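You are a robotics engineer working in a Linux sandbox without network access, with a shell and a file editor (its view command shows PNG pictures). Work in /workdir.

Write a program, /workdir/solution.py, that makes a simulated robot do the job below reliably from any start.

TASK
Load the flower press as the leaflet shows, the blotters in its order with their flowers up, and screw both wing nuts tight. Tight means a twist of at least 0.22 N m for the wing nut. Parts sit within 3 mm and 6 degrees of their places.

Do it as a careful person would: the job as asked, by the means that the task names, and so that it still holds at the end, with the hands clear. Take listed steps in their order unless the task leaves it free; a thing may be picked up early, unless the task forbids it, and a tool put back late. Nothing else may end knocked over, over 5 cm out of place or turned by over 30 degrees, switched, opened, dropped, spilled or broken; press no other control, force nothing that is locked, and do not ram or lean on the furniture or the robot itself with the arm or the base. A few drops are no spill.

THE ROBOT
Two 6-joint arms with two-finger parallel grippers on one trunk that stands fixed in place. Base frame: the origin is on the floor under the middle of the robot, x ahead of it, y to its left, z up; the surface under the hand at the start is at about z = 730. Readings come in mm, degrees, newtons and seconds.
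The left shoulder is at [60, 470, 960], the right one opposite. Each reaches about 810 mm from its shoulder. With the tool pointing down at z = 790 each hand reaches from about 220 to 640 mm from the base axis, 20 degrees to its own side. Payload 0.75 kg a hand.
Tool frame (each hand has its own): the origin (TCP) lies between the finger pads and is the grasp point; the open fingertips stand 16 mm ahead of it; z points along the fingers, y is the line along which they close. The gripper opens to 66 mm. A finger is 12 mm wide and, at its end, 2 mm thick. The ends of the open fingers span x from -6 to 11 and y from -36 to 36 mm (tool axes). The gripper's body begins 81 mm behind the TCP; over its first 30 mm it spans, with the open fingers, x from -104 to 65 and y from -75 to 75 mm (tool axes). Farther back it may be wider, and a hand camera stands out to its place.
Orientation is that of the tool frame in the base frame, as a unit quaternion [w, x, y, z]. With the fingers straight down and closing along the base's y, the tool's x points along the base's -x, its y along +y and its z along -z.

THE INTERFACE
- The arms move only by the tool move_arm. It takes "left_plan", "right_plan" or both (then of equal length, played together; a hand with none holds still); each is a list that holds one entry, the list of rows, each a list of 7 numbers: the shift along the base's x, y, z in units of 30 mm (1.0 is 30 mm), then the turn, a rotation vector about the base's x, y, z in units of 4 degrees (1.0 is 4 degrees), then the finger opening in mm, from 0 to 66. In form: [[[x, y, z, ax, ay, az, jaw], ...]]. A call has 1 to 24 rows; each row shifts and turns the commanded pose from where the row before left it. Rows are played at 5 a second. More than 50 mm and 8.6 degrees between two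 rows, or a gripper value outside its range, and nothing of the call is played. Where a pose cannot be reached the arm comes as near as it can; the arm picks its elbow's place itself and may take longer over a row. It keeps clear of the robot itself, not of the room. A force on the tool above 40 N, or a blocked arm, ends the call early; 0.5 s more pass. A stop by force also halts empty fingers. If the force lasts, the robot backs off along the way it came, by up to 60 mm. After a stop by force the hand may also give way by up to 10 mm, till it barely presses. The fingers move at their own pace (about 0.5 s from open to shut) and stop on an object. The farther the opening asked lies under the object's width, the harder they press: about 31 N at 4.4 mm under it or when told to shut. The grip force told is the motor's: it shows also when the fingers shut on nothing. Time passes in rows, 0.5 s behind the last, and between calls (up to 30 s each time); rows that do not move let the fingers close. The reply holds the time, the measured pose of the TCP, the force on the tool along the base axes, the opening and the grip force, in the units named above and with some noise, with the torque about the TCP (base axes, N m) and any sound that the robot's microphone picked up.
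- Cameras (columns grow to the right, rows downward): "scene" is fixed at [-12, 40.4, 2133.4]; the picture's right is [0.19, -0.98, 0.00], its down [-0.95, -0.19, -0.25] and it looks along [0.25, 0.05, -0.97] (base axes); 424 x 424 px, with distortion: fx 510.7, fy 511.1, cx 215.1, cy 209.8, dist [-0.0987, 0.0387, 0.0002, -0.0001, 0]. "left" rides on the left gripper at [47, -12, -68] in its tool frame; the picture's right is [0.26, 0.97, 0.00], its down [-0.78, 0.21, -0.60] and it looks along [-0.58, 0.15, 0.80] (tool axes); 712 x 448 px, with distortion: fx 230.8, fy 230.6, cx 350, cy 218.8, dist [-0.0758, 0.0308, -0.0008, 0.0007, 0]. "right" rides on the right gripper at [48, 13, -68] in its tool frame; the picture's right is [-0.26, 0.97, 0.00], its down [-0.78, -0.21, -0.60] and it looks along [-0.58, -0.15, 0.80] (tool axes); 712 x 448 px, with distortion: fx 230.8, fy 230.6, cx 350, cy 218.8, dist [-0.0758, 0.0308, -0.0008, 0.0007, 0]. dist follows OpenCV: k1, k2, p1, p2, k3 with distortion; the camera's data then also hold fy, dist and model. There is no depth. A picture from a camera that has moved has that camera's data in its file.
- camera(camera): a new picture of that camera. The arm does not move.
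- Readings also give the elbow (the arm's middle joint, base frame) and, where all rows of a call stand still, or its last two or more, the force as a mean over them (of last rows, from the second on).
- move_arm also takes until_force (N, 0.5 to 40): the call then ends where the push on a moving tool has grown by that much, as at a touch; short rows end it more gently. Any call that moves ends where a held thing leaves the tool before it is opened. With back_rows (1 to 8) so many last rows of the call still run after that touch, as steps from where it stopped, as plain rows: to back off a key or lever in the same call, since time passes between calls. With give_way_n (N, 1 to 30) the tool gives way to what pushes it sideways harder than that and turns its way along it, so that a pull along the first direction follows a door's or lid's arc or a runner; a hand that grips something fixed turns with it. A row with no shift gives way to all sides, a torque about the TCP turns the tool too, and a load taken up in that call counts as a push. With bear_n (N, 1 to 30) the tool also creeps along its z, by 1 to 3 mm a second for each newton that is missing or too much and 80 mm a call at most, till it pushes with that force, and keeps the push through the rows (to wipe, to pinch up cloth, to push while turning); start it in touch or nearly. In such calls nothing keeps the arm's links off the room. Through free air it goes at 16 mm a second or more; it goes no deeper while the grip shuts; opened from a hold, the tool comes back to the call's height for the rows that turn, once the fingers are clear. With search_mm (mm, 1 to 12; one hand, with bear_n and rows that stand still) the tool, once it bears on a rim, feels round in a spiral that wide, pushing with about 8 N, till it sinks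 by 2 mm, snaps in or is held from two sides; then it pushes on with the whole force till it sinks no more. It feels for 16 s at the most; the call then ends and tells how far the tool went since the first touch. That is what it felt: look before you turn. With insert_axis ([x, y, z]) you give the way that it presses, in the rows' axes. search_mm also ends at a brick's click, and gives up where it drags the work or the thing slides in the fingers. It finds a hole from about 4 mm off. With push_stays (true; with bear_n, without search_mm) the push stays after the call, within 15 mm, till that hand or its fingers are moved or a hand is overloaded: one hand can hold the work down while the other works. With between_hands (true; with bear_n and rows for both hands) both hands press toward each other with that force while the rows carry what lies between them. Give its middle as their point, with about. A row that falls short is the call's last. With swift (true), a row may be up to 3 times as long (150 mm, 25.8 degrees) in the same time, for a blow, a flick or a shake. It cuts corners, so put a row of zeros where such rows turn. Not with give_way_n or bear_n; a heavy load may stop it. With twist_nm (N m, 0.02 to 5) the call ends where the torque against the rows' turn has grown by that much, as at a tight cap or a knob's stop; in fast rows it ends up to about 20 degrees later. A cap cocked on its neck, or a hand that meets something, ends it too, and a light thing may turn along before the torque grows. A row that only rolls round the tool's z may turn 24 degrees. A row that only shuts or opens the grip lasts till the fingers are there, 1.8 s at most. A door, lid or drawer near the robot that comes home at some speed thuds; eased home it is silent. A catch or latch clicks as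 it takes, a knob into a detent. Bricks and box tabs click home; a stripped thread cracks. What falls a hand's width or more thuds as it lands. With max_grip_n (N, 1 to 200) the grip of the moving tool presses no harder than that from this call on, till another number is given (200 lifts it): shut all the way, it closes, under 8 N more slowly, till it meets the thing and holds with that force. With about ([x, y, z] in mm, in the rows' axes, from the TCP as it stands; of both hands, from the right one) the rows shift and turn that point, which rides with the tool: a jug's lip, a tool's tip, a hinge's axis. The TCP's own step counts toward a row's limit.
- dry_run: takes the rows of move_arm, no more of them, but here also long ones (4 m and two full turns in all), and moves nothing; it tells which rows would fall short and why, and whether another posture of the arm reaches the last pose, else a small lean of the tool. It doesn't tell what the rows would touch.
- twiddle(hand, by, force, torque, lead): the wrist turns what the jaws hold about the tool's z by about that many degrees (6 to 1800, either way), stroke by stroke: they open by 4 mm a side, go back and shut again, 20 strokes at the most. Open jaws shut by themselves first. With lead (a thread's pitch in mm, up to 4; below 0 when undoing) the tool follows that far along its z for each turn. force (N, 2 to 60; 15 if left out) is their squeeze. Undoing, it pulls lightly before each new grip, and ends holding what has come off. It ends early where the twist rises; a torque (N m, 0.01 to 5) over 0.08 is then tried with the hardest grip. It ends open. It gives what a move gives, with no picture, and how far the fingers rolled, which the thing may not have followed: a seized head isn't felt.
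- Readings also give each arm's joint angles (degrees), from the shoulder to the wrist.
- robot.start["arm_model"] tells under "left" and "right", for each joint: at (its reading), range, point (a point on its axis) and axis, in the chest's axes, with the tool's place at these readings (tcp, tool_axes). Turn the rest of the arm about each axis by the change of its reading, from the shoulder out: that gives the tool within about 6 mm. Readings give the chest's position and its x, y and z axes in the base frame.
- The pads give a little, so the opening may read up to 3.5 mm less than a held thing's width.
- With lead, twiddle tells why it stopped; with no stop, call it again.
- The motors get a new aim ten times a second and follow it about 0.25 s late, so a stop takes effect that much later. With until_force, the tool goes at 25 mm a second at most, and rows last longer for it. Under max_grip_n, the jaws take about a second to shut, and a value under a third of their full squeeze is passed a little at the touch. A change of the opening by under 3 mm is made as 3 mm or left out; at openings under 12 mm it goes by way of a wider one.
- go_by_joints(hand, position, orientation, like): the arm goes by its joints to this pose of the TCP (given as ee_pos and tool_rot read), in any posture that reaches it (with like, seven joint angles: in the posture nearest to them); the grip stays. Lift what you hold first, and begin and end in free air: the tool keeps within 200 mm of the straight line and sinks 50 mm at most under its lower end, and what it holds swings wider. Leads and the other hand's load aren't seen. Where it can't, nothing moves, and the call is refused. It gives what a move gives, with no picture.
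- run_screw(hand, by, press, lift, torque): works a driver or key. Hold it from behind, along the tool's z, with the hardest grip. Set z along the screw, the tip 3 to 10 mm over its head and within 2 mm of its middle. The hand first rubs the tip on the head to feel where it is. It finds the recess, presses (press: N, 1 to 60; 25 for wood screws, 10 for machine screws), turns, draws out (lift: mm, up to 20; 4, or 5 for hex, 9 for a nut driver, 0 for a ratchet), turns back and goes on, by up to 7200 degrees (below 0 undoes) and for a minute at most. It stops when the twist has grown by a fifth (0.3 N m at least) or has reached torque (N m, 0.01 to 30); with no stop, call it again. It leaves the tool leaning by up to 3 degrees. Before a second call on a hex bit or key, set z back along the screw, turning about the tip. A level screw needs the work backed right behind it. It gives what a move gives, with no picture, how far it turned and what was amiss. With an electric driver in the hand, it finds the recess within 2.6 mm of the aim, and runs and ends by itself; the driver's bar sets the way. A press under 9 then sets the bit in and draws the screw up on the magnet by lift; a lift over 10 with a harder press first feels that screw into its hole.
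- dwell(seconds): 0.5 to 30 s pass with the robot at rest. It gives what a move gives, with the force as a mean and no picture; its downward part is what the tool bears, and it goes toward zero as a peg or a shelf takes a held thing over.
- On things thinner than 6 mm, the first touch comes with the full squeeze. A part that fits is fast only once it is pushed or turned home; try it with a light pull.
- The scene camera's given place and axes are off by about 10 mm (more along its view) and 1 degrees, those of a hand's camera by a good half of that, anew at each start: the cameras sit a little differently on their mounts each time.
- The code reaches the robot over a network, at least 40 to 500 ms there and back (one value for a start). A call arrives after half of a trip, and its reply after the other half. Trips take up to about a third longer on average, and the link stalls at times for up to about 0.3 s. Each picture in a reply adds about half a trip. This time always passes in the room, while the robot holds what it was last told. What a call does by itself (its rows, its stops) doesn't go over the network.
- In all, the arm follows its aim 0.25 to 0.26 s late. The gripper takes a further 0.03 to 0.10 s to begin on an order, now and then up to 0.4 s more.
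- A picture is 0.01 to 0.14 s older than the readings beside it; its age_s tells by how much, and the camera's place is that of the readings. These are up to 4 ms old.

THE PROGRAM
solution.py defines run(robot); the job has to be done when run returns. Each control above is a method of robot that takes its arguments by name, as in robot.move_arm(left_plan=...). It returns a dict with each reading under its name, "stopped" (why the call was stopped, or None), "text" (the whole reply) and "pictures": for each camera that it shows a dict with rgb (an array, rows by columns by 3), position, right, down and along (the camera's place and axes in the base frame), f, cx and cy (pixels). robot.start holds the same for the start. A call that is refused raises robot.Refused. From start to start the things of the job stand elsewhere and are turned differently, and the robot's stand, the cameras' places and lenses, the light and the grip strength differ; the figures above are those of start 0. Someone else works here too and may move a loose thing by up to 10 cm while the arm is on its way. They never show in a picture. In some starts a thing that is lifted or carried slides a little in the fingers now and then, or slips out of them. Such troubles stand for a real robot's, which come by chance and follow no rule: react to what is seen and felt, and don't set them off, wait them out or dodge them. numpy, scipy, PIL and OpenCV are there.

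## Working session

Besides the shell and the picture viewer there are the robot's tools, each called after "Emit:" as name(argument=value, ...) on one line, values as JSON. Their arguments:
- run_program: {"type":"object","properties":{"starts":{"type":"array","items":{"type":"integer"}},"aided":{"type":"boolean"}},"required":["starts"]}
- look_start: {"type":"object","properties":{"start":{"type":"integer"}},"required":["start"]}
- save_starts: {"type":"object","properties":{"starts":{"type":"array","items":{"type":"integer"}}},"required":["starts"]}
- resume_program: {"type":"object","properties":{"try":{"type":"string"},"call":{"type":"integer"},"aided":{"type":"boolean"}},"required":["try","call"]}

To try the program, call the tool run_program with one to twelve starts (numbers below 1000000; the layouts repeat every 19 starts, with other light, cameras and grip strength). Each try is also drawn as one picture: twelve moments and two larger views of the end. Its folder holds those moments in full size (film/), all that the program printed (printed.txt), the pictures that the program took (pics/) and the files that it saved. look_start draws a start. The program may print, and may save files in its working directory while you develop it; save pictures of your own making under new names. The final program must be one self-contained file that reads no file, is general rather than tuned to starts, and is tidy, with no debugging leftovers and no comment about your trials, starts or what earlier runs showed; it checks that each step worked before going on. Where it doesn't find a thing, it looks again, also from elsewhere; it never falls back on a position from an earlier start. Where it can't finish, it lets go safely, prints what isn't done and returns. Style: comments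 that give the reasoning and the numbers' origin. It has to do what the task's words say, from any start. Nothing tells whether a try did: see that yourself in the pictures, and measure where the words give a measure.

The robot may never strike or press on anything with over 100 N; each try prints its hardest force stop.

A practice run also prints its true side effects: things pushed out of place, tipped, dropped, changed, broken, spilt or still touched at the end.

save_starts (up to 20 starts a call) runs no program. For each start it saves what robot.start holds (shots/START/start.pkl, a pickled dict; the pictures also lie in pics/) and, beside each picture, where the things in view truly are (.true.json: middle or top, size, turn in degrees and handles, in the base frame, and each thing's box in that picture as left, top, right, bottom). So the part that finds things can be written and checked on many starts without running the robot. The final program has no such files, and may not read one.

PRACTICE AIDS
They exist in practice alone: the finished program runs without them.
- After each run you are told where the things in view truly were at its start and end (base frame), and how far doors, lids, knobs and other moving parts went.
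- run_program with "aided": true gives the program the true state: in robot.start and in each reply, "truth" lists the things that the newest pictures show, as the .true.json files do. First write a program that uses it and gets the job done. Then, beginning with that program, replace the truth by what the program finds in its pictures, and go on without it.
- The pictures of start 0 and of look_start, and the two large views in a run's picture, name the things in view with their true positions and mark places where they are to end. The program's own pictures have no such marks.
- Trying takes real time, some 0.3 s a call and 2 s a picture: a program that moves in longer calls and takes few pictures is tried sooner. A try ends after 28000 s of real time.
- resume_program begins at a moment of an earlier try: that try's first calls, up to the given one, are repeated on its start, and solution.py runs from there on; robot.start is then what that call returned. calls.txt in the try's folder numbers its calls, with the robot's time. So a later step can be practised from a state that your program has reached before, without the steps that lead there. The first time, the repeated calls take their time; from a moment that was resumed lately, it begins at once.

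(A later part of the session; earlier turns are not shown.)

```bash
cd /workdir && cat src/50_parts.py src/45_room.py
```

```text
# ---------------------------------------------------------------- the parts
# Their sizes were measured in the hand cameras' pictures.

SHEET_HALF = np.array([26.0, 90.0])
THICKNESS = {"card": 4.0, "white blotter": 3.4, "pink blotter": 3.4, "blue blotter": 3.4, "top board": 12.0}
ENDS = (1, -1)  # of the press: left and right
BOLT_Y = 76.0  # bolts and holes lie this far from the middle; 6 mm bolts in 8 mm holes
BOLT_TOP = 70.0
BASE_HALF = np.array([39.8, 104.7])
BASE_TOP = 17.5
BASE_SIDES = (4.0, 15.4)  # it stands on feet, and its top edges are rounded
NUT_MIDDLE = np.array([0, 0, 9.0])


def own_axes(T, cov):
    """A covariance given along a body's own axes, in the mat's."""
    return both_axes(T) @ cov @ both_axes(T).T


def covers(T, half, points):
    """Which points lie over a rectangle with this pose."""
    return (abs(apply(inv(T), points)[..., :2]) < half).all(-1)


def at_rim(place):
    return abs((abs(place[:2]) - MAT_HALF).max()) < 22


class Press(Body):
    """The base with its bolts and what is stacked on it. Origin on the mat under its middle, y along it."""

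    def __init__(self, T):
        super().__init__(T)
        self.top = BASE_TOP

    def edges(self, eye):
        return box_outline("solid", BASE_HALF, *BASE_SIDES, eye, 4)

    def see(self, views, reaches=(10, 5, 2)):
        refit(views, self, reaches, spread([3, 3, 0.05], [0.03, 0.03, 2]))

    def stack(self):
        return apply(self.T, box_corners(SHEET_HALF, 0, self.top))

    def bolt(self, end, height=BOLT_TOP):
        return apply(self.T, [0, end * BOLT_Y, height])

    def bolts(self, nuts=()):
        """As obstacles, with wing nuts at some of the ends."""
        boxes = {True: box_corners((18, 18), 0, BOLT_TOP + 15), False: box_corners((5, 5), 0, BOLT_TOP)}
        return [apply(self.T, boxes[end in nuts] + end * BOLT_Y * EY) for end in ENDS]

    def solids(self, nuts=()):
        return [apply(self.T, box_corners(BASE_HALF, 0, BASE_TOP)), self.stack(), *self.bolts(nuts)]


class Part(Body):
    """Something to put on the bolts. It is made of convex solids, and its holes are given by their lower ends."""

    kind = solids = holes = None
    in_hand = None  # its pose in the frame of the tool that holds it
    origin = grip = None  # its pose before it was taken, and how it was taken
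    threaded = False  # whether it has gone over the bolts
    sure_depth = 2.8  # below the bolts' ends; by then it is sure to be on them

    def extent(self):
        points = np.vstack(self.solids)
        return box(*np.transpose([points.min(0), points.max(0)]))

    def corners(self):
        return apply(self.T, self.extent())

    def height_over_bolts(self):
        return apply(self.T, self.holes)[:, 2].max() - BOLT_TOP


class Sheet(Part):
    """A card, a blotter or the top board. Origin in the middle of its underside, y along it."""

    holes = np.array([[0, -BOLT_Y, 0], [0, BOLT_Y, 0]])
    sure_depth = 4.0

    def __init__(self, kind, T):
        super().__init__(T)
        self.kind, self.thick = kind, THICKNESS[kind]
        self.solids = [box_corners(SHEET_HALF, 0, self.thick)]

    def edges(self, eye):
        on_green = self.in_hand is None and self.place[2] < BASE_TOP
        return box_outline("solid" if on_green else "any", SHEET_HALF, 0, self.thick, eye, 4)

    def see(self, views):
        refit(views, self, (10, 5, 3, 2), own_axes(self.T, spread([4, 4, 3], [0.5, 0.7, 3])))


class Washer(Part):
    """Origin in the middle of its underside; y along the bar that it lies on."""

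    kind = "washer"
    RADIUS, THICK = 11.0, 3.0
    solids = [cylinder(RADIUS, 0, THICK)]
    holes = np.zeros((1, 3))

    def edges(self, eye):
        """Its top face alone, amid the chamfers: the sides mirror what is round them."""
        kind, points, tangents, outward = circle("steel", 2.6 * EZ, 3.5, 12)
        return [circle("steel", 2.5 * EZ, 10.75, 40), (kind, points, tangents, -outward)]

    def see(self, views):
        refit(views, self, (10, 6, 3, 2), spread([4, 4, 0.3], 0.5))


class Nut(Part):
    """Origin in the middle of the hub's foot, z along the thread towards the wings, y from wing to wing."""

    kind = "wing nut"
    WING = [(5.6, 1.3), (10.7, 3.0), (17.6, 12.2), (17.1, 17.8), (15.6, 19.4), (13.0, 19.8), (10.9, 18.9), (5.7, 8.7)]
    holes = np.zeros((1, 3))

    def __init__(self, T):
        super().__init__(T)
        wings = [[[face, side * y, z] for y, z in self.WING for face in (-1.8, 1.8)] for side in (-1, 1)]
        self.solids = [cylinder(7, 0, 8.7), *np.array(wings)]
        self.seated = self.tight = False  # on its washer
        self.free_twists = [0.05]  # N m, as read while it turned freely; the first is what friction usually shows

    @property
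    def stands(self):
        return self.T[2, 2] > 0.97

    def edges(self, eye):
        return silhouette("brass", self.solids, eye, 1.5)

    def see(self, views):
        """Follow it in one view, which tells too little of its tilt."""
        refit(views, self, (6, 4, 3, 2), spread([3, 3, 0.3], [0.5, 0.5, 5]))

    def fit_resting(self, views, turn):
        """Fit it as resting on the mat or the table: a picture tells distance poorly, but the floor does."""
        for reaches in ((6, 4), (3,), (2,)):
            corners, sight = apply(self.T, np.vstack(self.solids)), self.place - views[-1].eye
            self.T = shifted(self.T, -(corners[:, 2] - floor_at(corners, -2)).min() * sight / sight[2])
            refit(views, self, reaches, spread([4, 4, 0.2], 0) + own_axes(self.T, spread(0, turn)))


def nut_attitude(yaw, pitch, roll):
    """A nut with its wings towards yaw and raised by pitch: 0 on its side, 90 standing."""
    return rot(EZ * yaw) @ rot(EY * -pitch) @ rot(EX * roll) @ np.array([[0.0, 0, 1], [0, -1, 0], [1, 0, 0]])


def brass_patch(view, place):
    """The pixels of the patch of brass nearest a place, or None."""
    scale = view.focal[0] / norm(place - view.eye)  # pixels a millimetre
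    mask = cv2.morphologyEx(np.uint8(is_brass(view.smooth) | is_glint(view.smooth)), cv2.MORPH_OPEN, np.ones((3, 3)))
    _, labels, stats, centres = cv2.connectedComponentsWithStats(cv2.dilate(mask, np.ones((5, 5))))
    areas = stats[:, cv2.CC_STAT_AREA] / scale ** 2
    distances = np.linalg.norm(centres - view.project(place), axis=1) / scale
    distances[(areas < 100) | (areas > 1200)] = np.inf
    return np.argwhere((labels == distances.argmin()) & (mask > 0))[:, ::-1] if distances.min() < 25 else None


def recognise_nut(views, place):
    """The nut near a place, however it lies, from close views; None if there is none.

    On a flat top it stands, or lies rolled by up to 16 degrees, when a wing is down; against an edge it may
    lean any way, even upside down. Attitudes are ranked by how their outline covers the brass, and the best fitted.
    """
    patches = [(view, pixels) for view in views for pixels in [brass_patch(view, place)] if pixels is not None]
    if not patches:
        return None
    middle = np.mean([view.ground(pixels.mean(0), place[2]) for view, pixels in patches], 0)

    def overlap(nut):
        total = 0
        for view, pixels in patches:
            drawn = np.zeros((200, 200), np.uint8)
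            for solid in nut.solids:
                outline = view.project(apply(nut.T, solid)) - pixels.mean(0) + 100
                cv2.fillConvexPoly(drawn, cv2.convexHull(np.int32(outline.round())), 1)
            moments = cv2.moments(drawn)
            centre = np.array([moments["m10"], moments["m01"]]) / max(moments["m00"], 1)
            columns, rows = np.clip(np.round(pixels - pixels.mean(0) + centre), 0, 199).astype(int).T
            shared = drawn[rows, columns].sum()
            total += shared / (len(pixels) + moments["m00"] - shared)
        return total

    def best_of(leans, count, flat):
        nuts = [Nut(pose(R, middle - R @ NUT_MIDDLE)) for pitch, roll in leans
                for R in (nut_attitude(yaw, pitch, roll) for yaw in range(0, 180 if abs(pitch) == 90 else 360, 15))]
        nuts = sorted(nuts, key=overlap, reverse=True)[:count]
        for nut in nuts:
            nut.fit_resting(views, 8 if not flat else [1, 1, 8] if nut.stands else [8, 1, 8])
        return max(nuts, key=lambda nut: nut.seen)

    nut = best_of([(0, -16), (0, 0), (0, 16), (90, 0)], 5, flat=True)
    if at_rim(middle) or nut.share < 0.65:
        leaning = best_of([*product((-70, -45, -20, 0, 20, 45, 70), (-20, 0, 20)), (-90, 0)], 10, flat=False)
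        nut = leaning if leaning.share > nut.share + 0.08 else nut
    return nut if nut.share > 0.5 else None


def sheet_kind(colour_at):
    """Which sheet shows at a place, if any; colour_at gives the colours at points of the sheet's frame.

    Its print tells more than its paper, which bright light bleaches: red petals on the pink blotter,
    yellow ones on the blue, lavender on the white, a brown sprig on the top board and nothing on a card.
    """
    along = np.arange(-44, 45, 2.0)[:, None] * EY
    margins = np.array([colour_at(along + x * EX) for x in (-22, 22)])
    middle = np.array([colour_at(along + x * EX) for x in range(-14, 15, 2)])
    paper = np.median(margins, (0, 1))
    shade = (middle / (margins.min(0) + 1)).min(-1)  # print is darker than both margins; a shadow falls on one too
    sheet_kind.dbg=((shade < 0.8).any(0).mean(),paper) #DEV
    if greenness(paper) > 0.12:
        return None
    if (shade < 0.8).any(0).mean() < 0.25:
        return "card" if blueness(paper) < 0.75 else None  # or else it is a blotter with its flowers down
    red, green, blue = middle.reshape(-1, 3)[shade.argsort(None)[:40]].mean(0)
    if green < 0.52 * red:
        return "pink blotter"
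    if blue > 0.75 * red:
        return "white blotter"
    return "blue blotter" if blueness(paper) > 0.92 else "top board"


# ---------------------------------------------------------------- room for the hand

# The gripper behind its fingers, in the tool's frame, as the other hand's camera shows it.
HAND_BODY = [box((-24, 24), (-77, 77), (-102, -75)),  # the fingers' rail
             box((20, 66), (-28, 28), (-97, -70)),  # the camera
             box((-118, -20), (-25, 25), (-142, -95)),  # the block opposite it
             box((-42, 42), (-42, 42), (-225, -100))]  # the wrist
HAND_FACES = unit(np.array([EX, EY, EZ, [-1, 0, 0.37], [1, 0, 0.28], [0, 1, 0.45], [0, -1, 0.45]]))
PLATFORM = box((-300, 178), (-700, 700), (600, 835))  # what dry_run keeps the hand out of, in the base frame
SAFE_Z = 105.0  # hand and load pass over the bolts, the nuts on them and the robot's platform at this height
PAD_X = sum(TIP_X) / 2  # the middle of a fingertip


def hand_solids(opening):
    """Two fingers, then the rest of the gripper, as corners of convex solids."""
    sections = (((-2, 8), 2, 16), ((-21, 22), 25, -35), ((-31, 29), 31, -56), ((-24, 24), 31, -78))
    return [np.vstack([box(x, side * (opening / 2 + np.array([0, thick])), [z]) for x, thick, z in sections])
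            for side in (-1, 1)] + HAND_BODY


def clearance(T, opening, obstacles):
    """A lower bound for the gap between the gripper and some boxes, or the low things all over the mat."""
    solids = [apply(T, solid) for solid in hand_solids(opening)]
    faces = HAND_FACES @ T[:3, :3].T
    axes = unit(np.vstack([faces, np.eye(3), np.cross(faces[:, None], np.eye(3)).reshape(-1, 3)]))
    others = np.array(obstacles) @ axes.T
    gaps = [np.maximum(own.min(0) - others.max(1), others.min(1) - own.max(0)).max(1).min()
            for own in (solid @ axes.T for solid in solids)]
    return min(*gaps, *(solid[:, 2].min() - LOW_THINGS for solid in solids[2:]))


def before_leaflet(T, opening):
    """Whether the gripper stays in front of the leaflet, which may lean back from just behind the mat."""
    points = apply(T, np.vstack(hand_solids(opening)))
    return (points[:, 0] < MAT_HALF[0] + 13 + 0.5 * points[:, 2]).all()


def lowest(T, load=None):
    """The height of the lowest point of the gripper and of a part that it holds."""
    return apply(T, np.vstack(hand_solids(OPEN) + ([apply(load.in_hand, load.extent())] if load else [])))[:, 2].min()


def aloft(T, load=None):
    """The pose above T from which the hand can travel."""
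    return shifted(T, max(0, SAFE_Z - lowest(T, load)) * EZ)


def off_platform(arm, T, opening):
    """Whether the robot lets the hand go to a pose: it judges its platform by the readings, not the true pose."""
    return clearance(arm.chain.forward(arm.joints_for(T))[0], opening, [PLATFORM]) > 3


def has_room(arm, T, opening, obstacles):
    """Whether an arm can come down to a pose."""
    return (clearance(T, opening, obstacles) > 3 and before_leaflet(T, opening)
            and arm.reaches(T) and arm.reaches(aloft(T), MAX_STRETCH + 10) and off_platform(arm, T, opening))


def grasp(point, camera_side, depth, lean=0, tilt=0):
    """The tool's pose with a point between its pads, depth mm behind the fingertips.

    The hand has its camera on the given side, leans towards that side by lean and across it by tilt.
    """
    x = unit(camera_side * [1, 1, 0])
    R = np.c_[x, np.cross(-EZ, x), -EZ] @ rot(EX * tilt) @ rot(EY * -lean)
    return pose(R, point - R @ [PAD_X, 0, TIP_Z - depth])


def tips_over(T, opening, floor):
    """T raised, if need be, till the fingertips are just clear of a floor."""
    tips = box(TIP_X, (-opening / 2, opening / 2), [TIP_Z + 1])
    return shifted(T, max(0, floor + 0.3 - apply(T, tips)[:, 2].min()) * EZ)
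```

```bash
cd /workdir && cat src/40_arm.py src/10_geom.py
```

```text
# ---------------------------------------------------------------- moving an arm

OPEN = 66.0
MAX_STRETCH = 588.0  # of 606 mm from shoulder to wrist; a straighter elbow is too soft and too jumpy
SPARE = np.array([6, 1.5, 6, 6, 6, 6])  # degrees kept from the joints' ends; the shoulder's limits a far, low reach
GIVE = 0.25  # degrees by which the shoulder and the elbow yield to a newton metre


class Trouble(Exception):
    """A step didn't go as planned."""


class Arm:
    """One arm, moved in the mat's frame; its aim leads each joint by what friction will hold back."""

    def __init__(self, robot, hand, base):
        start = robot.start
        self.robot, self.hand = robot, hand
        self.side = 1 if hand == "left" else -1
        self.chain = Chain(start, hand)
        self.nominal_mount = inv(self.chain.tool) @ View(start["pictures"][hand]).T
        self.mount_samples = []
        self.calibration = Calibration(self.chain, base, self.nominal_mount, MOUNT_DOUBT)
        self.calibrated = False
        self.base = base  # the calibration's, corrected to agree with the newest picture
        self.command = pose(DOWN, start[f"{hand}_ee_pos"])
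        self.jaw, self.squeeze = OPEN, None
        self.held = None
        self.adrift = True  # whether the robot's commanded pose may differ from self.command
        self.read(start)

    # ---- where it is

    def read(self, reply):
        """Joint angles come in tenths of a degree; the tool's position tells them more finely."""
        q = np.array(reply[f"{self.hand}_joint angles"], float)[self.chain.used]
        T, jacobian = self.chain.forward(q)
        J = jacobian[:3]
        self.q = q + J.T @ np.linalg.solve(J @ J.T + 4 * np.eye(3), reply[f"{self.hand}_ee_pos"] - T[:3, 3])
        self.opening = float(reply[f"{self.hand}_opening"])
        self.reply = reply

    def tool_at(self, q):
        return self.base @ self.chain.forward(q + self.calibration.offsets)[0]

    @property
    def tool(self):
        return self.tool_at(self.q)

    @property
    def jacobian(self):
        return both_axes(self.base) @ self.chain.forward(self.q + self.calibration.offsets)[1]

    @property
    def shoulder(self):
        return apply(self.base, self.chain.shoulder)

    def joints_for(self, T):
        return self.chain.inverse(inv(self.base) @ T) - self.calibration.offsets

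    def wound(self, T=None):
        """How far the last joint is wound back from its middle, now or in a pose; screwing in unwinds it."""
        return self.chain.spin * (self.q if T is None else self.joints_for(T))[5]

    def stretch(self, T):
        return self.chain.stretch(inv(self.base) @ T)

    def reaches(self, T, stretch=MAX_STRETCH):
        """Whether a pose lies well within the arm's range, with the wrist bent clear of its singularity."""
        q = self.joints_for(T)
        low, high = self.chain.limits.T
        return bool(self.stretch(T) < stretch and q[4] > 15 and (q > low + SPARE).all() and (q < high - SPARE).all())

    # ---- moving

    def send(self, rows, **options):
        """Play rows. Returns why they ended early, or None."""
        for k in range(0, len(rows), 24):
            plan = [[float(value) for value in row] for row in rows[k:k + 24]]
            reply = self.robot.move_arm(**{f"{self.hand}_plan": [plan]}, **options)
            self.read(reply)
            self.jaw = plan[-1][6]
            why = reply["stopped"] or ("out of reach" if "out of reach" in reply["text"] else None)
            if why:  # the robot then starts afresh from where the arm is
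                self.command, self.adrift = self.chain.forward(self.q)[0], True
                return why
        return None

    def restate(self):
        """Tell the robot the commanded pose outright: rows are relative, and a stop shifts their origin."""
        like = np.zeros(7)
        like[self.chain.used] = self.q
        self.read(self.robot.go_by_joints(hand=self.hand, position=self.command[:3, 3].tolist(),
                                          orientation=to_quaternion(self.command[:3, :3]), like=like.tolist()))
        self.adrift = False

    def rows_to(self, aim, jaw):
        """Rows that take the command to these joint angles; one may go 50 mm and 8.6 degrees."""
        target = self.chain.forward(aim)[0]
        step, self.command = gap(target, self.command), target
        pieces = int(max(norm(step[:3]) / 48, norm(step[3:]) / 8.4)) + 1
        return [[*(step[:3] / 30 / pieces), *(step[3:] / 4 / pieces), self.jaw if jaw is None else jaw]] * pieces

    def lag(self, q, travel):
        """By how many degrees each joint trails its aim after this much travel one way.

        That is its sag under the arm's weight, and its play, which friction gives it; both were fitted to
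        commands against readings, and grow with the levers. An idle joint is aimed amid its play, where it sticks.
        """
        T, jacobian = self.chain.forward(q)
        reach = norm((apply(T, self.chain.wrist_in_tool) - self.chain.shoulder)[:2])
        sag = np.array([0, -0.00237 * reach, -0.0015 * abs(np.degrees(jacobian[2, 2])), 0, 0, 0])
        play = np.array([0.13, 0.00175 * reach, 0.42, 0.19, 0.19, 0.19])
        return sag + play * np.clip(travel / 0.08, -1, 1)

    def follow(self, path, jaw=None):
        """Take the joints along a path, a row for each point."""
        rows, travel, last = [], np.zeros(6), self.q
        for q in path:
            travel, last = np.where(travel * (q - last) >= 0, travel, 0) + q - last, q
            rows += self.rows_to(q + self.lag(q, travel), jaw)
        why = self.send(rows)
        if why:
            raise Trouble(f"the {self.hand} arm was stopped: {why}")

    def eased(self, q, end, speed):
        """The shares of the way from q to end that rows reach, easing in and out, at up to speed mm a row."""
        stages = [self.tool_at(q + share * (end - q)) for share in np.linspace(0, 1, 5)]
        steps = [gap(a, b) for a, b in zip(stages, stages[1:])]
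        count = int(1.5 * sum(max(norm(step[:3]) / speed, norm(step[3:]) / 8) for step in steps)) + 2
        s = np.arange(1, count + 1) / count
        return s * s * (3 - 2 * s)

    def line(self, q, goal, speed=40):
        """A path that takes the TCP straight to a pose. Turning as the joints would keeps the wrist in its range."""
        here, end = self.tool_at(q)[:3, 3], self.joints_for(goal)
        return [self.joints_for(pose(self.tool_at(q + k * (end - q))[:3, :3], here + k * (goal[:3, 3] - here)))
                for k in self.eased(q, end, speed)]

    def swing(self, q, end, bow):
        """A path that turns the joints evenly, and so never leaves the reach; midway it bows up and in by bow mm."""
        middle = self.tool_at((q + end) / 2)
        inward = unit((self.shoulder - middle[:3, 3]) * [1, 1, 0])
        aside = self.joints_for(shifted(middle, bow * (EZ + 0.6 * inward))) - (q + end) / 2
        return [q + k * (end - q) + 4 * k * (1 - k) * aside for k in self.eased(q, end, 45)]

    def move(self, *goals, speed=40, jaw=None):
        """Move straight to each pose in turn."""
        path = [self.q]
        for goal in goals:
            path += self.line(path[-1], goal, speed)
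        self.follow(path[1:], jaw)

    def settle(self, goal, tolerance, at=None, tries=8, dipping=False):
        """Correct from the readings till the tool is within a tolerance (mm and degrees, six values).

        The tolerance holds at the point at, which rides with the tool. Every move lands about
        a millimetre off at random, so a fine tolerance takes a few tries. With dipping, an error
        along the arc of dip() counts as one of height alone.
        """
        scale = lever(np.zeros(3) if at is None else at - goal[:3, 3])
        if dipping:
            arc = scale @ self.jacobian[:, 1]
            scale = scale - np.outer(arc * [1, 1, 0, 1, 1, 1] / arc[2], scale[2])
        scale = scale / np.array(tolerance)[:, None]
        for _ in range(tries):
            error = scale @ gap(goal, self.tool)
            if norm(error) < 1:
                return
            jacobian = scale @ self.jacobian
            turn = np.linalg.solve(jacobian.T @ jacobian + np.eye(6), jacobian.T @ error)
            self.follow([self.q + k * turn for k in ((0.5, 0.85, 1) if norm(turn) > 0.8 else (1,))])

    def lowered(self, q, depth):
        """These joint angles with the shoulder turned so that the tool is so much lower."""
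        return q - np.eye(6)[1] * depth / self.chain.forward(q + self.calibration.offsets)[1][2, 1]

    def above(self, T, height):
        """The pose from which dip(height) leads to T."""
        return self.tool_at(self.lowered(self.joints_for(T), -height))

    def dip(self, depth):
        """Lower the tool by the shoulder alone: friction holds the other joints, so the aim stays true."""
        count = int(abs(depth) / 2) + 2
        self.follow([self.lowered(self.q, depth * (k + 1) / count) for k in range(count)])

    def bearing(self, push):
        """Rows that press straight down with about so many newtons. With none, each joint's aim lies amid its play."""
        down = -self.jacobian[2] * [0, 1, 1, 0, 0, 0]
        aim = self.q + self.lag(self.q, down * (push > 0)) + GIVE * push * np.degrees(down) / 1000
        return self.rows_to((aim + self.chain.inverse(self.command)) / 2, None) + self.rows_to(aim, None)

    def bear(self, push):
        self.send(self.bearing(push))

    def roll(self, angle, pace, **options):
        """Turn about the tool's own axis, at up to pace degrees a row. Returns why it ended early, or None."""
        count = int(abs(angle) / pace) + 1
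        axis, self.command = self.command[:3, 2], self.command @ pose(rot(EZ * angle))
        return self.send([[0, 0, 0, *(axis * angle / count / 4), self.jaw]] * count, **options)

    def grip(self, jaw, squeeze=None):
        """Open or shut the fingers, pressing with no more than squeeze newtons.

        The arm first stops pushing: a joint on the verge of slipping would be set off by the jolt.
        """
        options = {} if squeeze in (None, self.squeeze) else {"max_grip_n": squeeze}
        self.squeeze = squeeze or self.squeeze
        self.send(self.bearing(0) + [[0, 0, 0, 0, 0, 0, jaw]], **options)

    # ---- looking

    def snapshot(self):
        return self.robot.camera(camera=self.hand)["pictures"][self.hand]

    def still_snapshot(self):
        """A picture at rest. It also tells the mount that the robot reckons with: that links a
        picture's pose to joint angles, which the camera's reply doesn't give."""
        self.send([[0, 0, 0, 0, 0, 0, self.jaw]] * 3)
        picture = self.snapshot()
        self.mount_samples.append(inv(self.chain.forward(self.q)[0]) @ View(picture).T)
        mean = np.mean(self.mount_samples, 0)
        self.nominal_mount = pose(nearest_rotation(mean[:3, :3]), mean[:3, 3])
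        return picture

    def locate(self, picture, doubt=UNMODELLED):
        """A picture as a view, locked on the mat if its grid shows; also its joint angles, and what it tells."""
        view, calibration = View(picture), self.calibration
        q = self.chain.inverse(view.T @ inv(self.nominal_mount))
        view.T, jacobian = calibration.camera(q)
        view.cov = jacobian @ calibration.cov @ jacobian.T + doubt
        tool = view.T @ inv(calibration.mount)
        for side in (-1, 1):
            view.add_screen(apply(tool, finger_outline(side, self.opening, 80)))
        if self.held:
            self.held.T = tool @ self.held.in_hand
            view.add_screen(self.held.corners(), self.held)
        return view, q, lock_on_mat(view)

    def look(self, picture=None):
        """A new view; it also corrects the arm's idea of itself."""
        view, q, information = self.locate(picture or self.snapshot())
        view.locked = information is not None
        if view.locked:
            self.calibration.add([(q, view.T, information)])
        self.base = view.T @ inv(self.chain.forward(q + self.calibration.offsets)[0] @ self.calibration.mount)
        if picture is None:
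            self.q = q
        if self.held:
            self.held.T = self.tool @ self.held.in_hand
        return view

    def calibrate(self, pictures):
        """Start the calibration from pictures of the mat taken with open, empty fingers.

        The guess for the base may be 70 mm off, and a lock reaches some 40; so guesses round it are tried too.
        """
        base, mount = self.base, measure_mount(pictures, self.opening, self.nominal_mount)
        for shift in [np.zeros(3), *(45 * ring(8))]:
            self.calibration = Calibration(self.chain, shifted(base, shift), *mount)
            if sum(self.look(picture).locked for picture in pictures) >= len(pictures) / 2:
                break
        else:
            self.base, self.calibration = base, Calibration(self.chain, base, *mount)
            raise Trouble(f"the {self.hand} camera doesn't find the mat")
        # The first locks had little to go by: do each again, loosely tied to what all of them gave.
        again = [found for found in (self.locate(picture, spread(1.5, 0.5)) for picture in pictures)
                 if found[2] is not None]
        self.calibration.sightings = []
        self.calibration.add([(q, view.T, information) for view, q, information in again])
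        self.base, self.calibrated = self.calibration.base, True
        return [view for view, _, _ in again]

    def viewpoint(self, target, distance, yaw=0.0):
        """A pose with the target in the clear upper part of the picture, as upright as the reach allows."""
        away = unit((target - self.shoulder) * [1, 1, 0])
        sight = rot(EY * -12) @ EZ  # in the tool's frame; the fingertips hide what lies beyond 30 degrees
        for lean in range(0, 61, 3):
            R = rot(np.cross(away, EZ) * lean) @ rot(EZ * yaw) @ DOWN
            T = pose(R, target - R @ (self.calibration.mount[:3, 3] + distance * sight))
            if self.reaches(T, MAX_STRETCH - 15):
                return T
        return None


from functools import partial
from itertools import product

import cv2
import numpy as np

HANDS = ("left", "right")
EX, EY, EZ = np.eye(3)
DOWN = np.diag([-1.0, 1.0, -1.0])  # fingers straight down, closing along the base's y


# ---------------------------------------------------------------- geometry (mm and degrees)

def rot(vec):
    """Rotation matrix of a rotation vector."""
    return cv2.Rodrigues(np.radians(np.asarray(vec, float)))[0]


def rotvec(R):
    """Rotation vector of a matrix; OpenCV rounds tiny turns to zero, so those go by the sine."""
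    sine = np.array([R[2, 1] - R[1, 2], R[0, 2] - R[2, 0], R[1, 0] - R[0, 1]]) / 2
    if np.trace(R[:3, :3]) > 2.9999:
        return np.degrees(sine)
    return np.degrees(cv2.Rodrigues(np.ascontiguousarray(R[:3, :3]))[0].ravel())


def pose(R=np.eye(3), p=(0, 0, 0)):
    T = np.eye(4)
    T[:3, :3], T[:3, 3] = R, p
    return T


def inv(T):
    return pose(T[:3, :3].T, -T[:3, :3].T @ T[:3, 3])


def apply(T, points):
    return np.asarray(points, float) @ T[:3, :3].T + T[:3, 3]


def moved(T, step):
    """T shifted by step[:3] and turned about its own origin by step[3:], in the outer axes."""
    return pose(rot(step[3:]) @ T[:3, :3], T[:3, 3] + step[:3])


def shifted(T, shift):
    return pose(T[:3, :3], T[:3, 3] + shift)


def gap(T, origin):
    """The step that takes origin to T: moved(origin, gap(T, origin)) is T."""
    return np.r_[T[:3, 3] - origin[:3, 3], rotvec(T[:3, :3] @ origin[:3, :3].T)]


def unit(v):
    return v / (np.linalg.norm(v, axis=-1, keepdims=True) + 1e-12)


def norm(v):
    return float(np.linalg.norm(v))


def wrap(angle, period=360.0):
    return (angle + period / 2) % period - period / 2


def heading(v):
    return float(np.degrees(np.arctan2(v[1], v[0])))


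def angle_between(a, b):
    return float(np.degrees(np.arccos(np.clip(unit(a) @ unit(b), -1, 1))))


def nearest_rotation(M):
    u, _, vt = np.linalg.svd(np.asarray(M, float))
    return u @ vt


def from_quaternion(q):
    w, v = q[0], np.array(q[1:], float)
    return rot(unit(v) * 2 * np.degrees(np.arctan2(norm(v), w)))


def to_quaternion(R):
    half = np.radians(rotvec(R)) / 2
    return [float(np.cos(norm(half))), *map(float, unit(half) * np.sin(norm(half)))]


def spread(shift, turn):
    """Covariance of a pose from the deviations of its shift and its turn."""
    return np.diag(np.r_[np.broadcast_to(shift, 3), np.broadcast_to(turn, 3)].astype(float) ** 2)


def lever(arm):
    """How a step of a pose shows as a step of a point that rides on it, arm away."""
    x, y, z = np.radians(arm)
    A = np.eye(6)
    A[:3, 3:] = [[0, z, -y], [-z, 0, x], [y, -x, 0]]
    return A


def both_axes(R):
    return np.kron(np.eye(2), R[:3, :3])
```

```bash
cd /workdir && cat src/72_nuts.py src/74_press.py src/76_screw.py
```

```text
# ---------------------------------------------------------------- bringing a wing nut to its bolt
# A nut lies on its side, but has to be turned with the hand upright. So it is first stood up on a bare spot:
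# a hand that leans one way as it takes it and the other way as it puts it down turns it by a right angle.

# Where a nut can be taken: a point, the line across it, its width there, and a price for a poorer hold.
NUT_HOLDS = [*((np.array([0, side * y, z]), rot(EX * -31 * side) @ EY, 9.5, price)  # one wing by its edges
               for side in (-1, 1) for y, z, price in ((11, 12, 0), (13, 15.4, 6))),
             (np.array([0, 0, 15]), EY, 35.2, 20),  # both wing tips
             *((np.array([x, 0, 4.4]), EZ, 8.7, 10) for x in (-5, 5)),  # the hub by its ends, clear of the wings
             *((np.array([0, 0, 4.4]), rot(EZ * turn) @ EX, 14.0, 10) for turn in (0, -30, 30))]  # or by its sides


def screwing_arm(bench, end, press=None, stretch=MAX_STRETCH - 2):
    """The arm that can work upright over the bolt at this end, or None."""
    T = pose(DOWN, (press or bench.press).bolt(end, BOLT_TOP + 15))
    arm = min(bench.arms, key=lambda arm: arm.stretch(T))
    return arm if arm.stretch(T) < stretch else None


def nut_grips(nut):
    """Ways to take a nut as it lies, each with its price.

    The pads should lie flat on it. Where room or reach forbid that they may be a little askew: the nut yields.
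    """
    for (point, across, width, price), side in product(NUT_HOLDS, (-1, 1)):
        closing = side * nut.T[:3, :3] @ across
        slope = angle_between(closing, -EZ) - 90
        if abs(slope) < 33:
            for lean, tilt, turn in product(range(-48, 49, 4), (0, -7, 7, -14, 14), (0, -12, 12)):
                T = grasp(apply(nut.T, point), rot(EZ * turn) @ np.cross(EZ, closing), 4.5, lean, tilt - slope)
                grip = Grip(inv(nut.T) @ T, width + 10, width)
                lost = grip.on(nut)[2, 3] - T[2, 3]  # of the pads' depth, because the floor is in the way
                if lost < 4.5:
                    yield price + 1.5 * abs(tilt) + 1.5 * abs(turn) + 4 * lost + 0.1 * abs(lean), grip


def snags(nut, grip):
    """Whether a finger would meet the nut anywhere but on its pad, as it comes down or closes."""
    points = np.vstack([7 * ring(24) + z * EZ for z in (0, 3, 6, 8.7)] + nut.solids[1:])
    points = np.vstack([apply(inv(shifted(grip.on(nut), rise * EZ)) @ nut.T, points) for rise in (0, 3, 6, 10)])
    x, y, back = points[:, 0], abs(points[:, 1]), TIP_Z - points[:, 2]
    return ((back > 0.5) & (x > TIP_X[0] - 0.35 * back) & (x < TIP_X[1] + 0.25 * back)
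            & (y > grip.width / 2 + 2.5) & (y < grip.opening / 2 + TIP_THICK + 0.45 * back + 1)).any()


def upright_grip(arm, nut, obstacles):
    """The grip on a standing nut's wing tips with the tool's axis along the thread, or None."""
    grips = [Grip(grasp(side * PAD_X * EX + 14 * EZ, side * EX, 7), 50, 35.2) for side in (-1, 1)]
    grips = [grip for grip in grips if has_room(arm, grip.on(nut), grip.opening, obstacles)]
    return min(grips, key=lambda grip: abs(arm.wound(grip.on(nut))), default=None)


class NutMove:
    """Plans to move a nut to a bare spot, on its way to the bolt at one end.

    The aim is to "stand" it where the bolt's arm can take it upright; or to "lay" it as it lies, but where and
    turned so that it can then be stood up; or failing both, just to "shift" it and see how it comes to rest.
    """

    GOOD = 40  # the price of a sound plan; one for a nut that lies handy is about 25

    def __init__(self, bench, nut, end):
        self.bench, self.nut, self.end = bench, nut, end
        self.attitude = nut.T[:3, :3]
        self.obstacles = bench.obstacles(but=nut)
        self.grips = sorted(nut_grips(nut), key=lambda option: option[0])
        spots = level_grid(MAT_HALF - 30, 35, 0).reshape(-1, 3)
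        bare = bench.overview.at(bench.overview.elbow_room, spots) > 28
        bare &= ~covers(bench.press.T, BASE_HALF + 40, spots)
        self.spots = sorted(spots[bare], key=lambda spot: norm(spot - bench.press.bolt(end)))[:25]

    def rests(self, in_hand, aim):
        """(price, pose at the origin) for letting go of the held nut, with the hand clear of the mat."""
        if aim == "stand":  # it may lean by 20 degrees, which keeps the hand higher: it topples only beyond 40
            attitudes = [(lean, rot(unit(np.cross(EZ, in_hand[2, :3])) * lean)) for lean in (0, 5, 10, 15, 20)]
        elif self.attitude[2, 2] < -0.9:  # on its wing tips; tipped, it falls on its side
            attitudes = [(0, R) for R in (self.attitude @ rot(EY * tip) for tip in (-20, 20)) if R[2, 2] > -0.95]
        else:
            attitudes = [(0, self.attitude)]
        rests = [(price, pose(R, -(np.vstack(self.nut.solids) @ R[2]).min() * EZ)) for price, R in attitudes]
        body = apply(inv(in_hand), np.vstack(HAND_BODY))
        return [(price, T) for price, T in rests if apply(T, body)[:, 2].min() > LOW_THINGS + 5][:2]

    def place(self, arm, in_hand, aim):
        """The cheapest (price, pose) to put the held nut down at, or None."""
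        options, checks = [], 0
        for (price, rest), (rank, spot) in product(self.rests(in_hand, aim), enumerate(self.spots)):
            # The wrist is most at ease with the nut's foot, or else the fingers, pointing away from the shoulder.
            way = -rest[:3, 2] if aim == "lay" else (rest @ inv(in_hand))[:3, 2]
            easy = heading(spot - arm.shoulder) - heading(way)
            options += [(price + 0.1 * abs(turn) + 0.3 * rank, easy + turn, spot, rest) for turn in range(-180, 180, 30)]
        for price, yaw, spot, rest in sorted(options, key=lambda option: option[0]):
            T = pose(rot(EZ * yaw), spot) @ rest
            tool = T @ inv(in_hand)
            if (arm.stretch(tool) > MAX_STRETCH - 10 or not has_room(arm, tool, 20, self.obstacles)
                    or arm.joints_for(tool)[4] < 25):
                continue
            if aim == "stand":
                stood = Nut(pose(rot(EZ * heading(T[:3, 0])), T[:3, 3] * [1, 1, 0]))
                if upright_grip(screwing_arm(self.bench, self.end), stood, self.obstacles):
                    return price, T
            elif aim == "shift" or NutMove(self.bench, Nut(T), self.end).plan("stand", self.GOOD, first=True):
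                return price, T
            elif (checks := checks + 1) > 12:
                break
        return None

    def plan(self, aim, limit, first):
        """The cheapest (or the first) plan under a price limit, as (arm, grip); None if there is none."""
        best = None
        arms = sorted(self.bench.arms, key=lambda arm: norm(self.nut.place - arm.shoulder))
        for (price, grip), arm in product(self.grips, arms):
            if price >= limit or (first and best):
                break
            T = grip.on(self.nut)
            in_hand = inv(T) @ self.nut.T
            if arm.stretch(T) > MAX_STRETCH - 2:
                continue
            price += 45 * snags(self.nut, grip)  # the nut then shifts, but is mostly caught all the same
            if (any(price + more < limit for more, _ in self.rests(in_hand, aim))
                    and has_room(arm, T, grip.opening, self.obstacles)):
                found = self.place(arm, in_hand, aim)
                if found and price + found[0] < limit:
                    best, limit = (arm, grip), price + found[0]
        self.dbg = limit #DEV
        return best

    def carry_out(self):
        """Stand the nut up, or else bring it to where that goes well. Returns where it is then."""
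        aims = [("stand", self.GOOD + 5), ("lay", 35), ("stand", 80), ("lay", 120)] if self.attitude[2, 2] > -0.5 else []
        for aim, limit in aims + [("shift", 120)]:
            plan = self.plan(aim, limit, first=aim != "stand")
            if plan:
                arm, grip = plan
                note("move nut", aim, arm.hand, "%.0f" % self.dbg, grip.width, "lean %.0f" % angle_between(grip.on(self.nut)[:3, 2], -EZ)) #DEV
                self.bench.pick(arm, self.nut, grip)
                # It never sits in the fingers quite as planned.
                found = self.place(arm, self.nut.in_hand, aim) or self.place(arm, self.nut.in_hand, "shift")
                if found is None:
                    raise Trouble("the wing nut sits askew in the fingers")
                note("  to", "%.0f" % found[0], found[1][:3, 3], found[1][2, :3], arm.joints_for(found[1] @ inv(self.nut.in_hand))) #DEV
                self.bench.set_down(arm, found[1])
                return apply(found[1], NUT_MIDDLE)
        raise Trouble("the wing nut is out of reach")


def look_for_nut(bench, place):
    """Look at a place from close by and from two sides. Returns the nut there, or None."""
    arm = min(bench.arms, key=lambda arm: norm(place - arm.shoulder))
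    bench.work_with(arm)
    views = []
    for distance, yaw in ((165, 0), (150, -70 * arm.side)):
        T = arm.viewpoint(place, distance, yaw)
        if T is not None and arm.reaches(aloft(T), MAX_STRETCH + 10):
            T = aloft(T)
            bench.travel(arm, T if off_platform(arm, T, OPEN) else shifted(T, 20 * EZ), OPEN)
            views.append(bench.look(arm))
    nut = recognise_nut(views, place)
    note("  nut?", place.round(), nut and (nut.place, nut.T[2, :3], "%.2f" % nut.share)) #DEV
    keep("nut", views, *([nut] if nut else [])) #DEV
    return nut


def fetch_nut(bench):
    """Find a nut and take it upright by its wing tips. Returns the arm, and the end whose bolt it is for."""
    nut = None
    while nut is None:
        if not bench.nut_places:
            raise Trouble("no wing nut is in sight")
        # The farther one goes first: the hand has to lean low over the bolts for it.
        distances = [min(norm(place - arm.shoulder) for arm in bench.arms) for place in bench.nut_places]
        nut = look_for_nut(bench, bench.nut_places.pop(np.argmax(distances[:2 - len(bench.nuts)])))
    end = min((end for end in ENDS if end not in bench.nuts), key=lambda end: norm(nut.place - bench.press.bolt(end)))
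    arm = screwing_arm(bench, end)
    for _ in range(5):
        grip = nut.stands and upright_grip(arm, nut, bench.obstacles(but=nut))
        if grip:
            bench.pick(arm, nut, grip)
            return arm, end
        nut = look_for_nut(bench, NutMove(bench, nut, end).carry_out())
        if nut is None:
            raise Trouble("the wing nut isn't where it was put")
    raise Trouble("the wing nut won't stand")


def start_nut(bench, count):
    """Set a nut on a free bolt, so that there are count of them, and give it a first turn."""
    if len(bench.nuts) >= count:
        return
    bring_within_reach(bench)
    arm, end = fetch_nut(bench)
    nut, press = arm.held, bench.press

    def wound(yaw):
        return arm.wound(pose(rot(EZ * yaw), press.bolt(end)) @ inv(nut.in_hand))

    def seat(height):
        return pose(rot(EZ * yaw), press.bolt(end, height))

    def turn_on(angle):
        arm.bear(2)
        arm.roll(angle, 16)

    yaw = min(range(0, 360, 5), key=lambda yaw: abs(wound(yaw) - 160))
    try:
        carry_to_bolts(bench, arm, seat)
        # The bolt's first 6 mm are plain: the nut slides down them as it begins to turn.
        bench.thread(arm, seat, (0.6, 0.6, 3, 1, 1, 5), lambda: turn_on(80))
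        turn_on(arm.wound() + 160)
        bench.see_held(arm)
        note("  started", nut.place - press.bolt(end)) #DEV
    finally:
        if nut.threaded:
            bench.nuts[end] = nut
    bench.release(arm)


# ---------------------------------------------------------------- sliding the press
# Where the press stands far off, no arm reaches one of its bolts upright. It is then drawn nearer by its
# top board, whose holes take the bolts along, and slid back in the end.

def sweep_is_bare(bench, goal):
    """Whether the base meets nothing on its way to a pose."""
    press, overview = bench.press, bench.overview
    outline = level_grid(BASE_HALF + 6, 4, 0).reshape(-1, 3)
    points = np.vstack([apply(moved(press.T, share * gap(goal, press.T)), outline) for share in (0.25, 0.5, 0.75, 1)])
    points = points[~covers(press.T, BASE_HALF + 9, points)]
    return (overview.at(overview.elbow_room, points) > 0).all()


def slide_press(bench, goal):
    board, options = bench.layers[-1], []
    for arm, side, offset, lean in product(bench.arms, (-1, 1), (0, 25), range(0, 41, 4)):
        T = grasp(np.array([0, side * offset, bench.press.top - 3]), side * EY, 5, lean)  # in the press's frame
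        options.append((lean + 0.3 * offset + 0.1 * arm.stretch(bench.press.T @ T), arm, T))
    for _, arm, grip in sorted(options, key=lambda option: option[0]):
        if all(has_room(arm, T @ grip, OPEN, Press(T).bolts(bench.nuts)) and arm.stretch(T @ grip) < MAX_STRETCH - 8
               for T in (bench.press.T, goal)):
            break
    else:
        raise Trouble("the press is out of reach")
    note("slide", arm.hand, grip[:3, 3], gap(goal, bench.press.T)) #DEV
    press = bench.press
    bench.work_with(arm)
    bench.travel(arm, aloft(shifted(press.T @ grip, -60 * press.T[:3, 0])), OPEN)
    arm.restate()
    bench.see_press(bench.look(arm))
    bench.travel(arm, shifted(press.T @ grip, 15 * EZ))
    bench.look(arm)
    arm.move(press.T @ grip, speed=12)
    arm.settle(press.T @ grip, (1.5, 3, 1.5, 1.5, 1.5, 1.5))
    arm.grip(0, 31)
    if abs(arm.opening - 2 * SHEET_HALF[0]) > 5:
        raise Trouble(f"the fingers missed the {board.kind}")
    grip = inv(press.T) @ arm.tool
    arm.move(goal @ grip, speed=8)
    # The drag holds the soft arm back by some millimetres; aim that much farther.
    arm.move(moved(goal @ grip, gap(goal @ grip, arm.tool) * [1, 1, 0, 0, 0, 1]), speed=8)
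    arm.grip(OPEN)
    press.T = arm.tool @ inv(grip)
    press.T = pose(rot(EZ * heading(press.T[:3, 0])), press.place * [1, 1, 0])
    bench.travel(arm, aloft(shifted(arm.tool, -60 * press.T[:3, 0])))
    bench.see_press(bench.look(arm))


def bring_within_reach(bench):
    """Slide the press, if need be and by as little as will do, till both bolts can be worked upright."""
    if all(screwing_arm(bench, end) for end in ENDS):
        return
    steps = product(range(-70, 1, 7), range(-70, 71, 7), range(-28, 29, 4))
    for x, y, turn in sorted(steps, key=lambda step: norm(step[:2]) + 0.9 * abs(step[2])):
        goal = moved(bench.press.T, np.array([x, y, 0, 0, 0, turn], float))
        if all(screwing_arm(bench, end, Press(goal), MAX_STRETCH - 12) for end in ENDS) and sweep_is_bare(bench, goal):
            slide_press(bench, goal)
            bench.survey(0)
            if all(screwing_arm(bench, end) for end in ENDS):
                return
            break
    raise Trouble("a bolt is out of reach")


def slide_back(bench):
    """Bring the press back to where it stood at the start, if the way is free; screwing also shifts it a little."""
    bench.survey(0)
    if sweep_is_bare(bench, bench.press_home):
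        for _ in range(3):
            astray = gap(bench.press_home, bench.press.T)
            if norm(astray[:2]) < 2 and abs(astray[5]) < 1.5:
                return
            slide_press(bench, bench.press_home)


# ---------------------------------------------------------------- screwing a nut down
# The fingers take the hub and lie against the wings, so they can't slip round; the wrist turns half a
# turn, opens and goes back. The thread has a pitch of 1 mm.

# The twist is read from the motors, with 0.05 N m of friction and 0.04 of noise in it; the job asks for 0.22 N m.
TIGHT = 0.32  # N m, over what a free nut reads
SNUG = 0.12
WRIST_END = -165.0  # of its range of 175 degrees


def see_on_bolt(bench, arm, end):
    """Fit the press and the nut on its bolt. The press may have turned along with the nut, about that bolt."""
    nut, press, view = bench.nuts[end], bench.press, bench.look(arm)
    rest, bolt = press.T, pose(np.eye(3), end * BOLT_Y * EY)
    fit_from(press, (rest @ bolt @ pose(rot(EZ * -turn)) @ inv(bolt) for turn in range(0, 41, 4)),
             lambda: press.see([view]), 0.8)
    note("  press", press.place[:2], "%.1f" % heading(press.T[:3, 0]), press.seen, press.expected, view.locked) #DEV
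    if press.seen < 15 or press.share < 0.6:
        press.T = rest
    yaw, place = heading(nut.T[:3, 0]), press.bolt(end, nut.place[2])
    fit_from(nut, (pose(rot(EZ * (yaw + turn)), place) for turn in sorted(range(-90, 90, 10), key=abs)),
             lambda: refit([view], nut, (6, 3, 2), spread([1.5, 1.5, 0.7], [0.5, 0.5, 8])), 0.7)
    note("  on bolt", nut.place - bench.press.bolt(end, bench.press.top + Washer.THICK), "%.0f %.2f" % (heading(nut.T[:3, 0]), nut.share)) #DEV
    if nut.share < 0.4:
        keep("on bolt", [view], nut) #DEV
        nut.T = pose(rot(EZ * yaw), place)
        raise Trouble("the wing nut isn't on its bolt")


def hub_pose(arm, nut):
    """The tool over the hub, turned 22 degrees on so that its pads already touch the wings; the wrist wound back."""
    grip = grasp(np.array([PAD_X, 0, 4.3]), EX, 0)
    poses = [pose(rot(EZ * (heading(nut.T[:3, 0]) + turn)), nut.place) @ grip for turn in (68, 248)]
    return min(poses, key=lambda T: abs(arm.wound(T) - 78))


def twist(arm):
    """The twist on the tool, as a mean over a moment's rest."""
    arm.send([[0, 0, 0, 0, 0, 0, arm.jaw]] * 4)
    return float(arm.reply[f"{arm.hand}_ft_torque"][2])


def run_down(arm, nut):
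    """Half a turn, or less if the nut meets its washer. A light push keeps the thread from lifting the press."""
    arm.bear(1)
    wound = arm.wound() #DEV
    nut.seated = bool(arm.roll(min(180, arm.wound() - WRIST_END), 14, twist_nm=SNUG))
    if not nut.seated:
        nut.free_twists.append(twist(arm))
    note("  stroke", "%.0f" % (wound - arm.wound()), nut.seated, arm.reply[f"{arm.hand}_ft_torque"][2], arm.reply[f"{arm.hand}_contact_force"], "tips %.1f" % (arm.tool[2, 3] - 74)) #DEV


def tighten(arm, nut, washer_top):
    """Turn on by 6 degrees at a time, which adds some 0.05 N m, till two readings in a row say that it is tight.

    The hand bears down meanwhile, or the press would turn along on the mat. That may make the fingers slip
    down the hub; on the washer their friction would pass for twist, so they then have to take hold anew.
    """
    twists, push = [0.0, 0.0], 4
    arm.bear(push)
    while arm.wound() > WRIST_END and push < 14:
        arm.roll(6, 2)
        twists.append(twist(arm) - np.median(nut.free_twists))
        note("    step %.0f %.2f" % (arm.wound(), arm.reply[f"{arm.hand}_ft_torque"][2]), arm.reply[f"{arm.hand}_contact_force"], "tips %.1f" % (arm.tool[2, 3] - 74)) #DEV
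        if arm.tool[2, 3] - TIP_Z < washer_top + 1:
            break
        now = np.mean(twists[-2:])
        if now >= TIGHT:
            nut.tight = True
            break
        if len(twists) > 7 and now < SNUG / 2:  # it still turns freely
            nut.seated = False
            break
        if len(twists) > 5 and SNUG < now < np.mean(twists[-5:-3]) + 0.05:  # the press turns along
            push += 3
            arm.bear(push)


def screw_down(bench, end, finish):
    """Turn the nut at this end down to its washer and, to finish, tight."""
    arm, nut = screwing_arm(bench, end, stretch=MAX_STRETCH + 8), bench.nuts[end]
    if arm is None:
        raise Trouble("a bolt is out of reach")
    if nut.tight:
        return
    bench.work_with(arm)
    nut.T = pose(nut.T[:3, :3], bench.press.bolt(end, nut.place[2]))  # the press has shifted since
    bench.travel(arm, aloft(hub_pose(arm, nut)), 50)
    arm.restate()
    see_on_bolt(bench, arm, end)
    arm.move(shifted(hub_pose(arm, nut), 25 * EZ))
    see_on_bolt(bench, arm, end)
    arm.move(hub_pose(arm, nut), speed=10)
    for _ in range(24):  # 5 mm of thread take 11 strokes
        see_on_bolt(bench, arm, end)
        if nut.tight if finish else nut.seated:
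            bench.travel(arm, aloft(arm.tool))
            return
        arm.roll(arm.wound() - arm.wound(hub_pose(arm, nut)), 22)
        arm.settle(hub_pose(arm, nut), (1.2, 1.5, 1.5, 1.5, 1.5, 6))
        arm.grip(0, 31)
        wound, before = arm.wound(), arm.tool
        if 9 < arm.opening < 18:  # or else the fingers have missed the hub
            if nut.seated:
                tighten(arm, nut, bench.press.top + Washer.THICK)
            else:
                run_down(arm, nut)
        else: note("TROUBLE (mild) hub missed", arm.opening) #DEV
        turned = wound - arm.wound()
        nut.T = pose(rot(EZ * (heading(nut.T[:3, 0]) - turned)), nut.place - turned / 360 * EZ)
        bench.press.T = shifted(bench.press.T, gap(arm.tool, before)[:3] * [1, 1, 0])  # as it has dragged the hand
        arm.grip(50)
        if arm.adrift:
            arm.restate()
    raise Trouble("the wing nut doesn't get tight")
```

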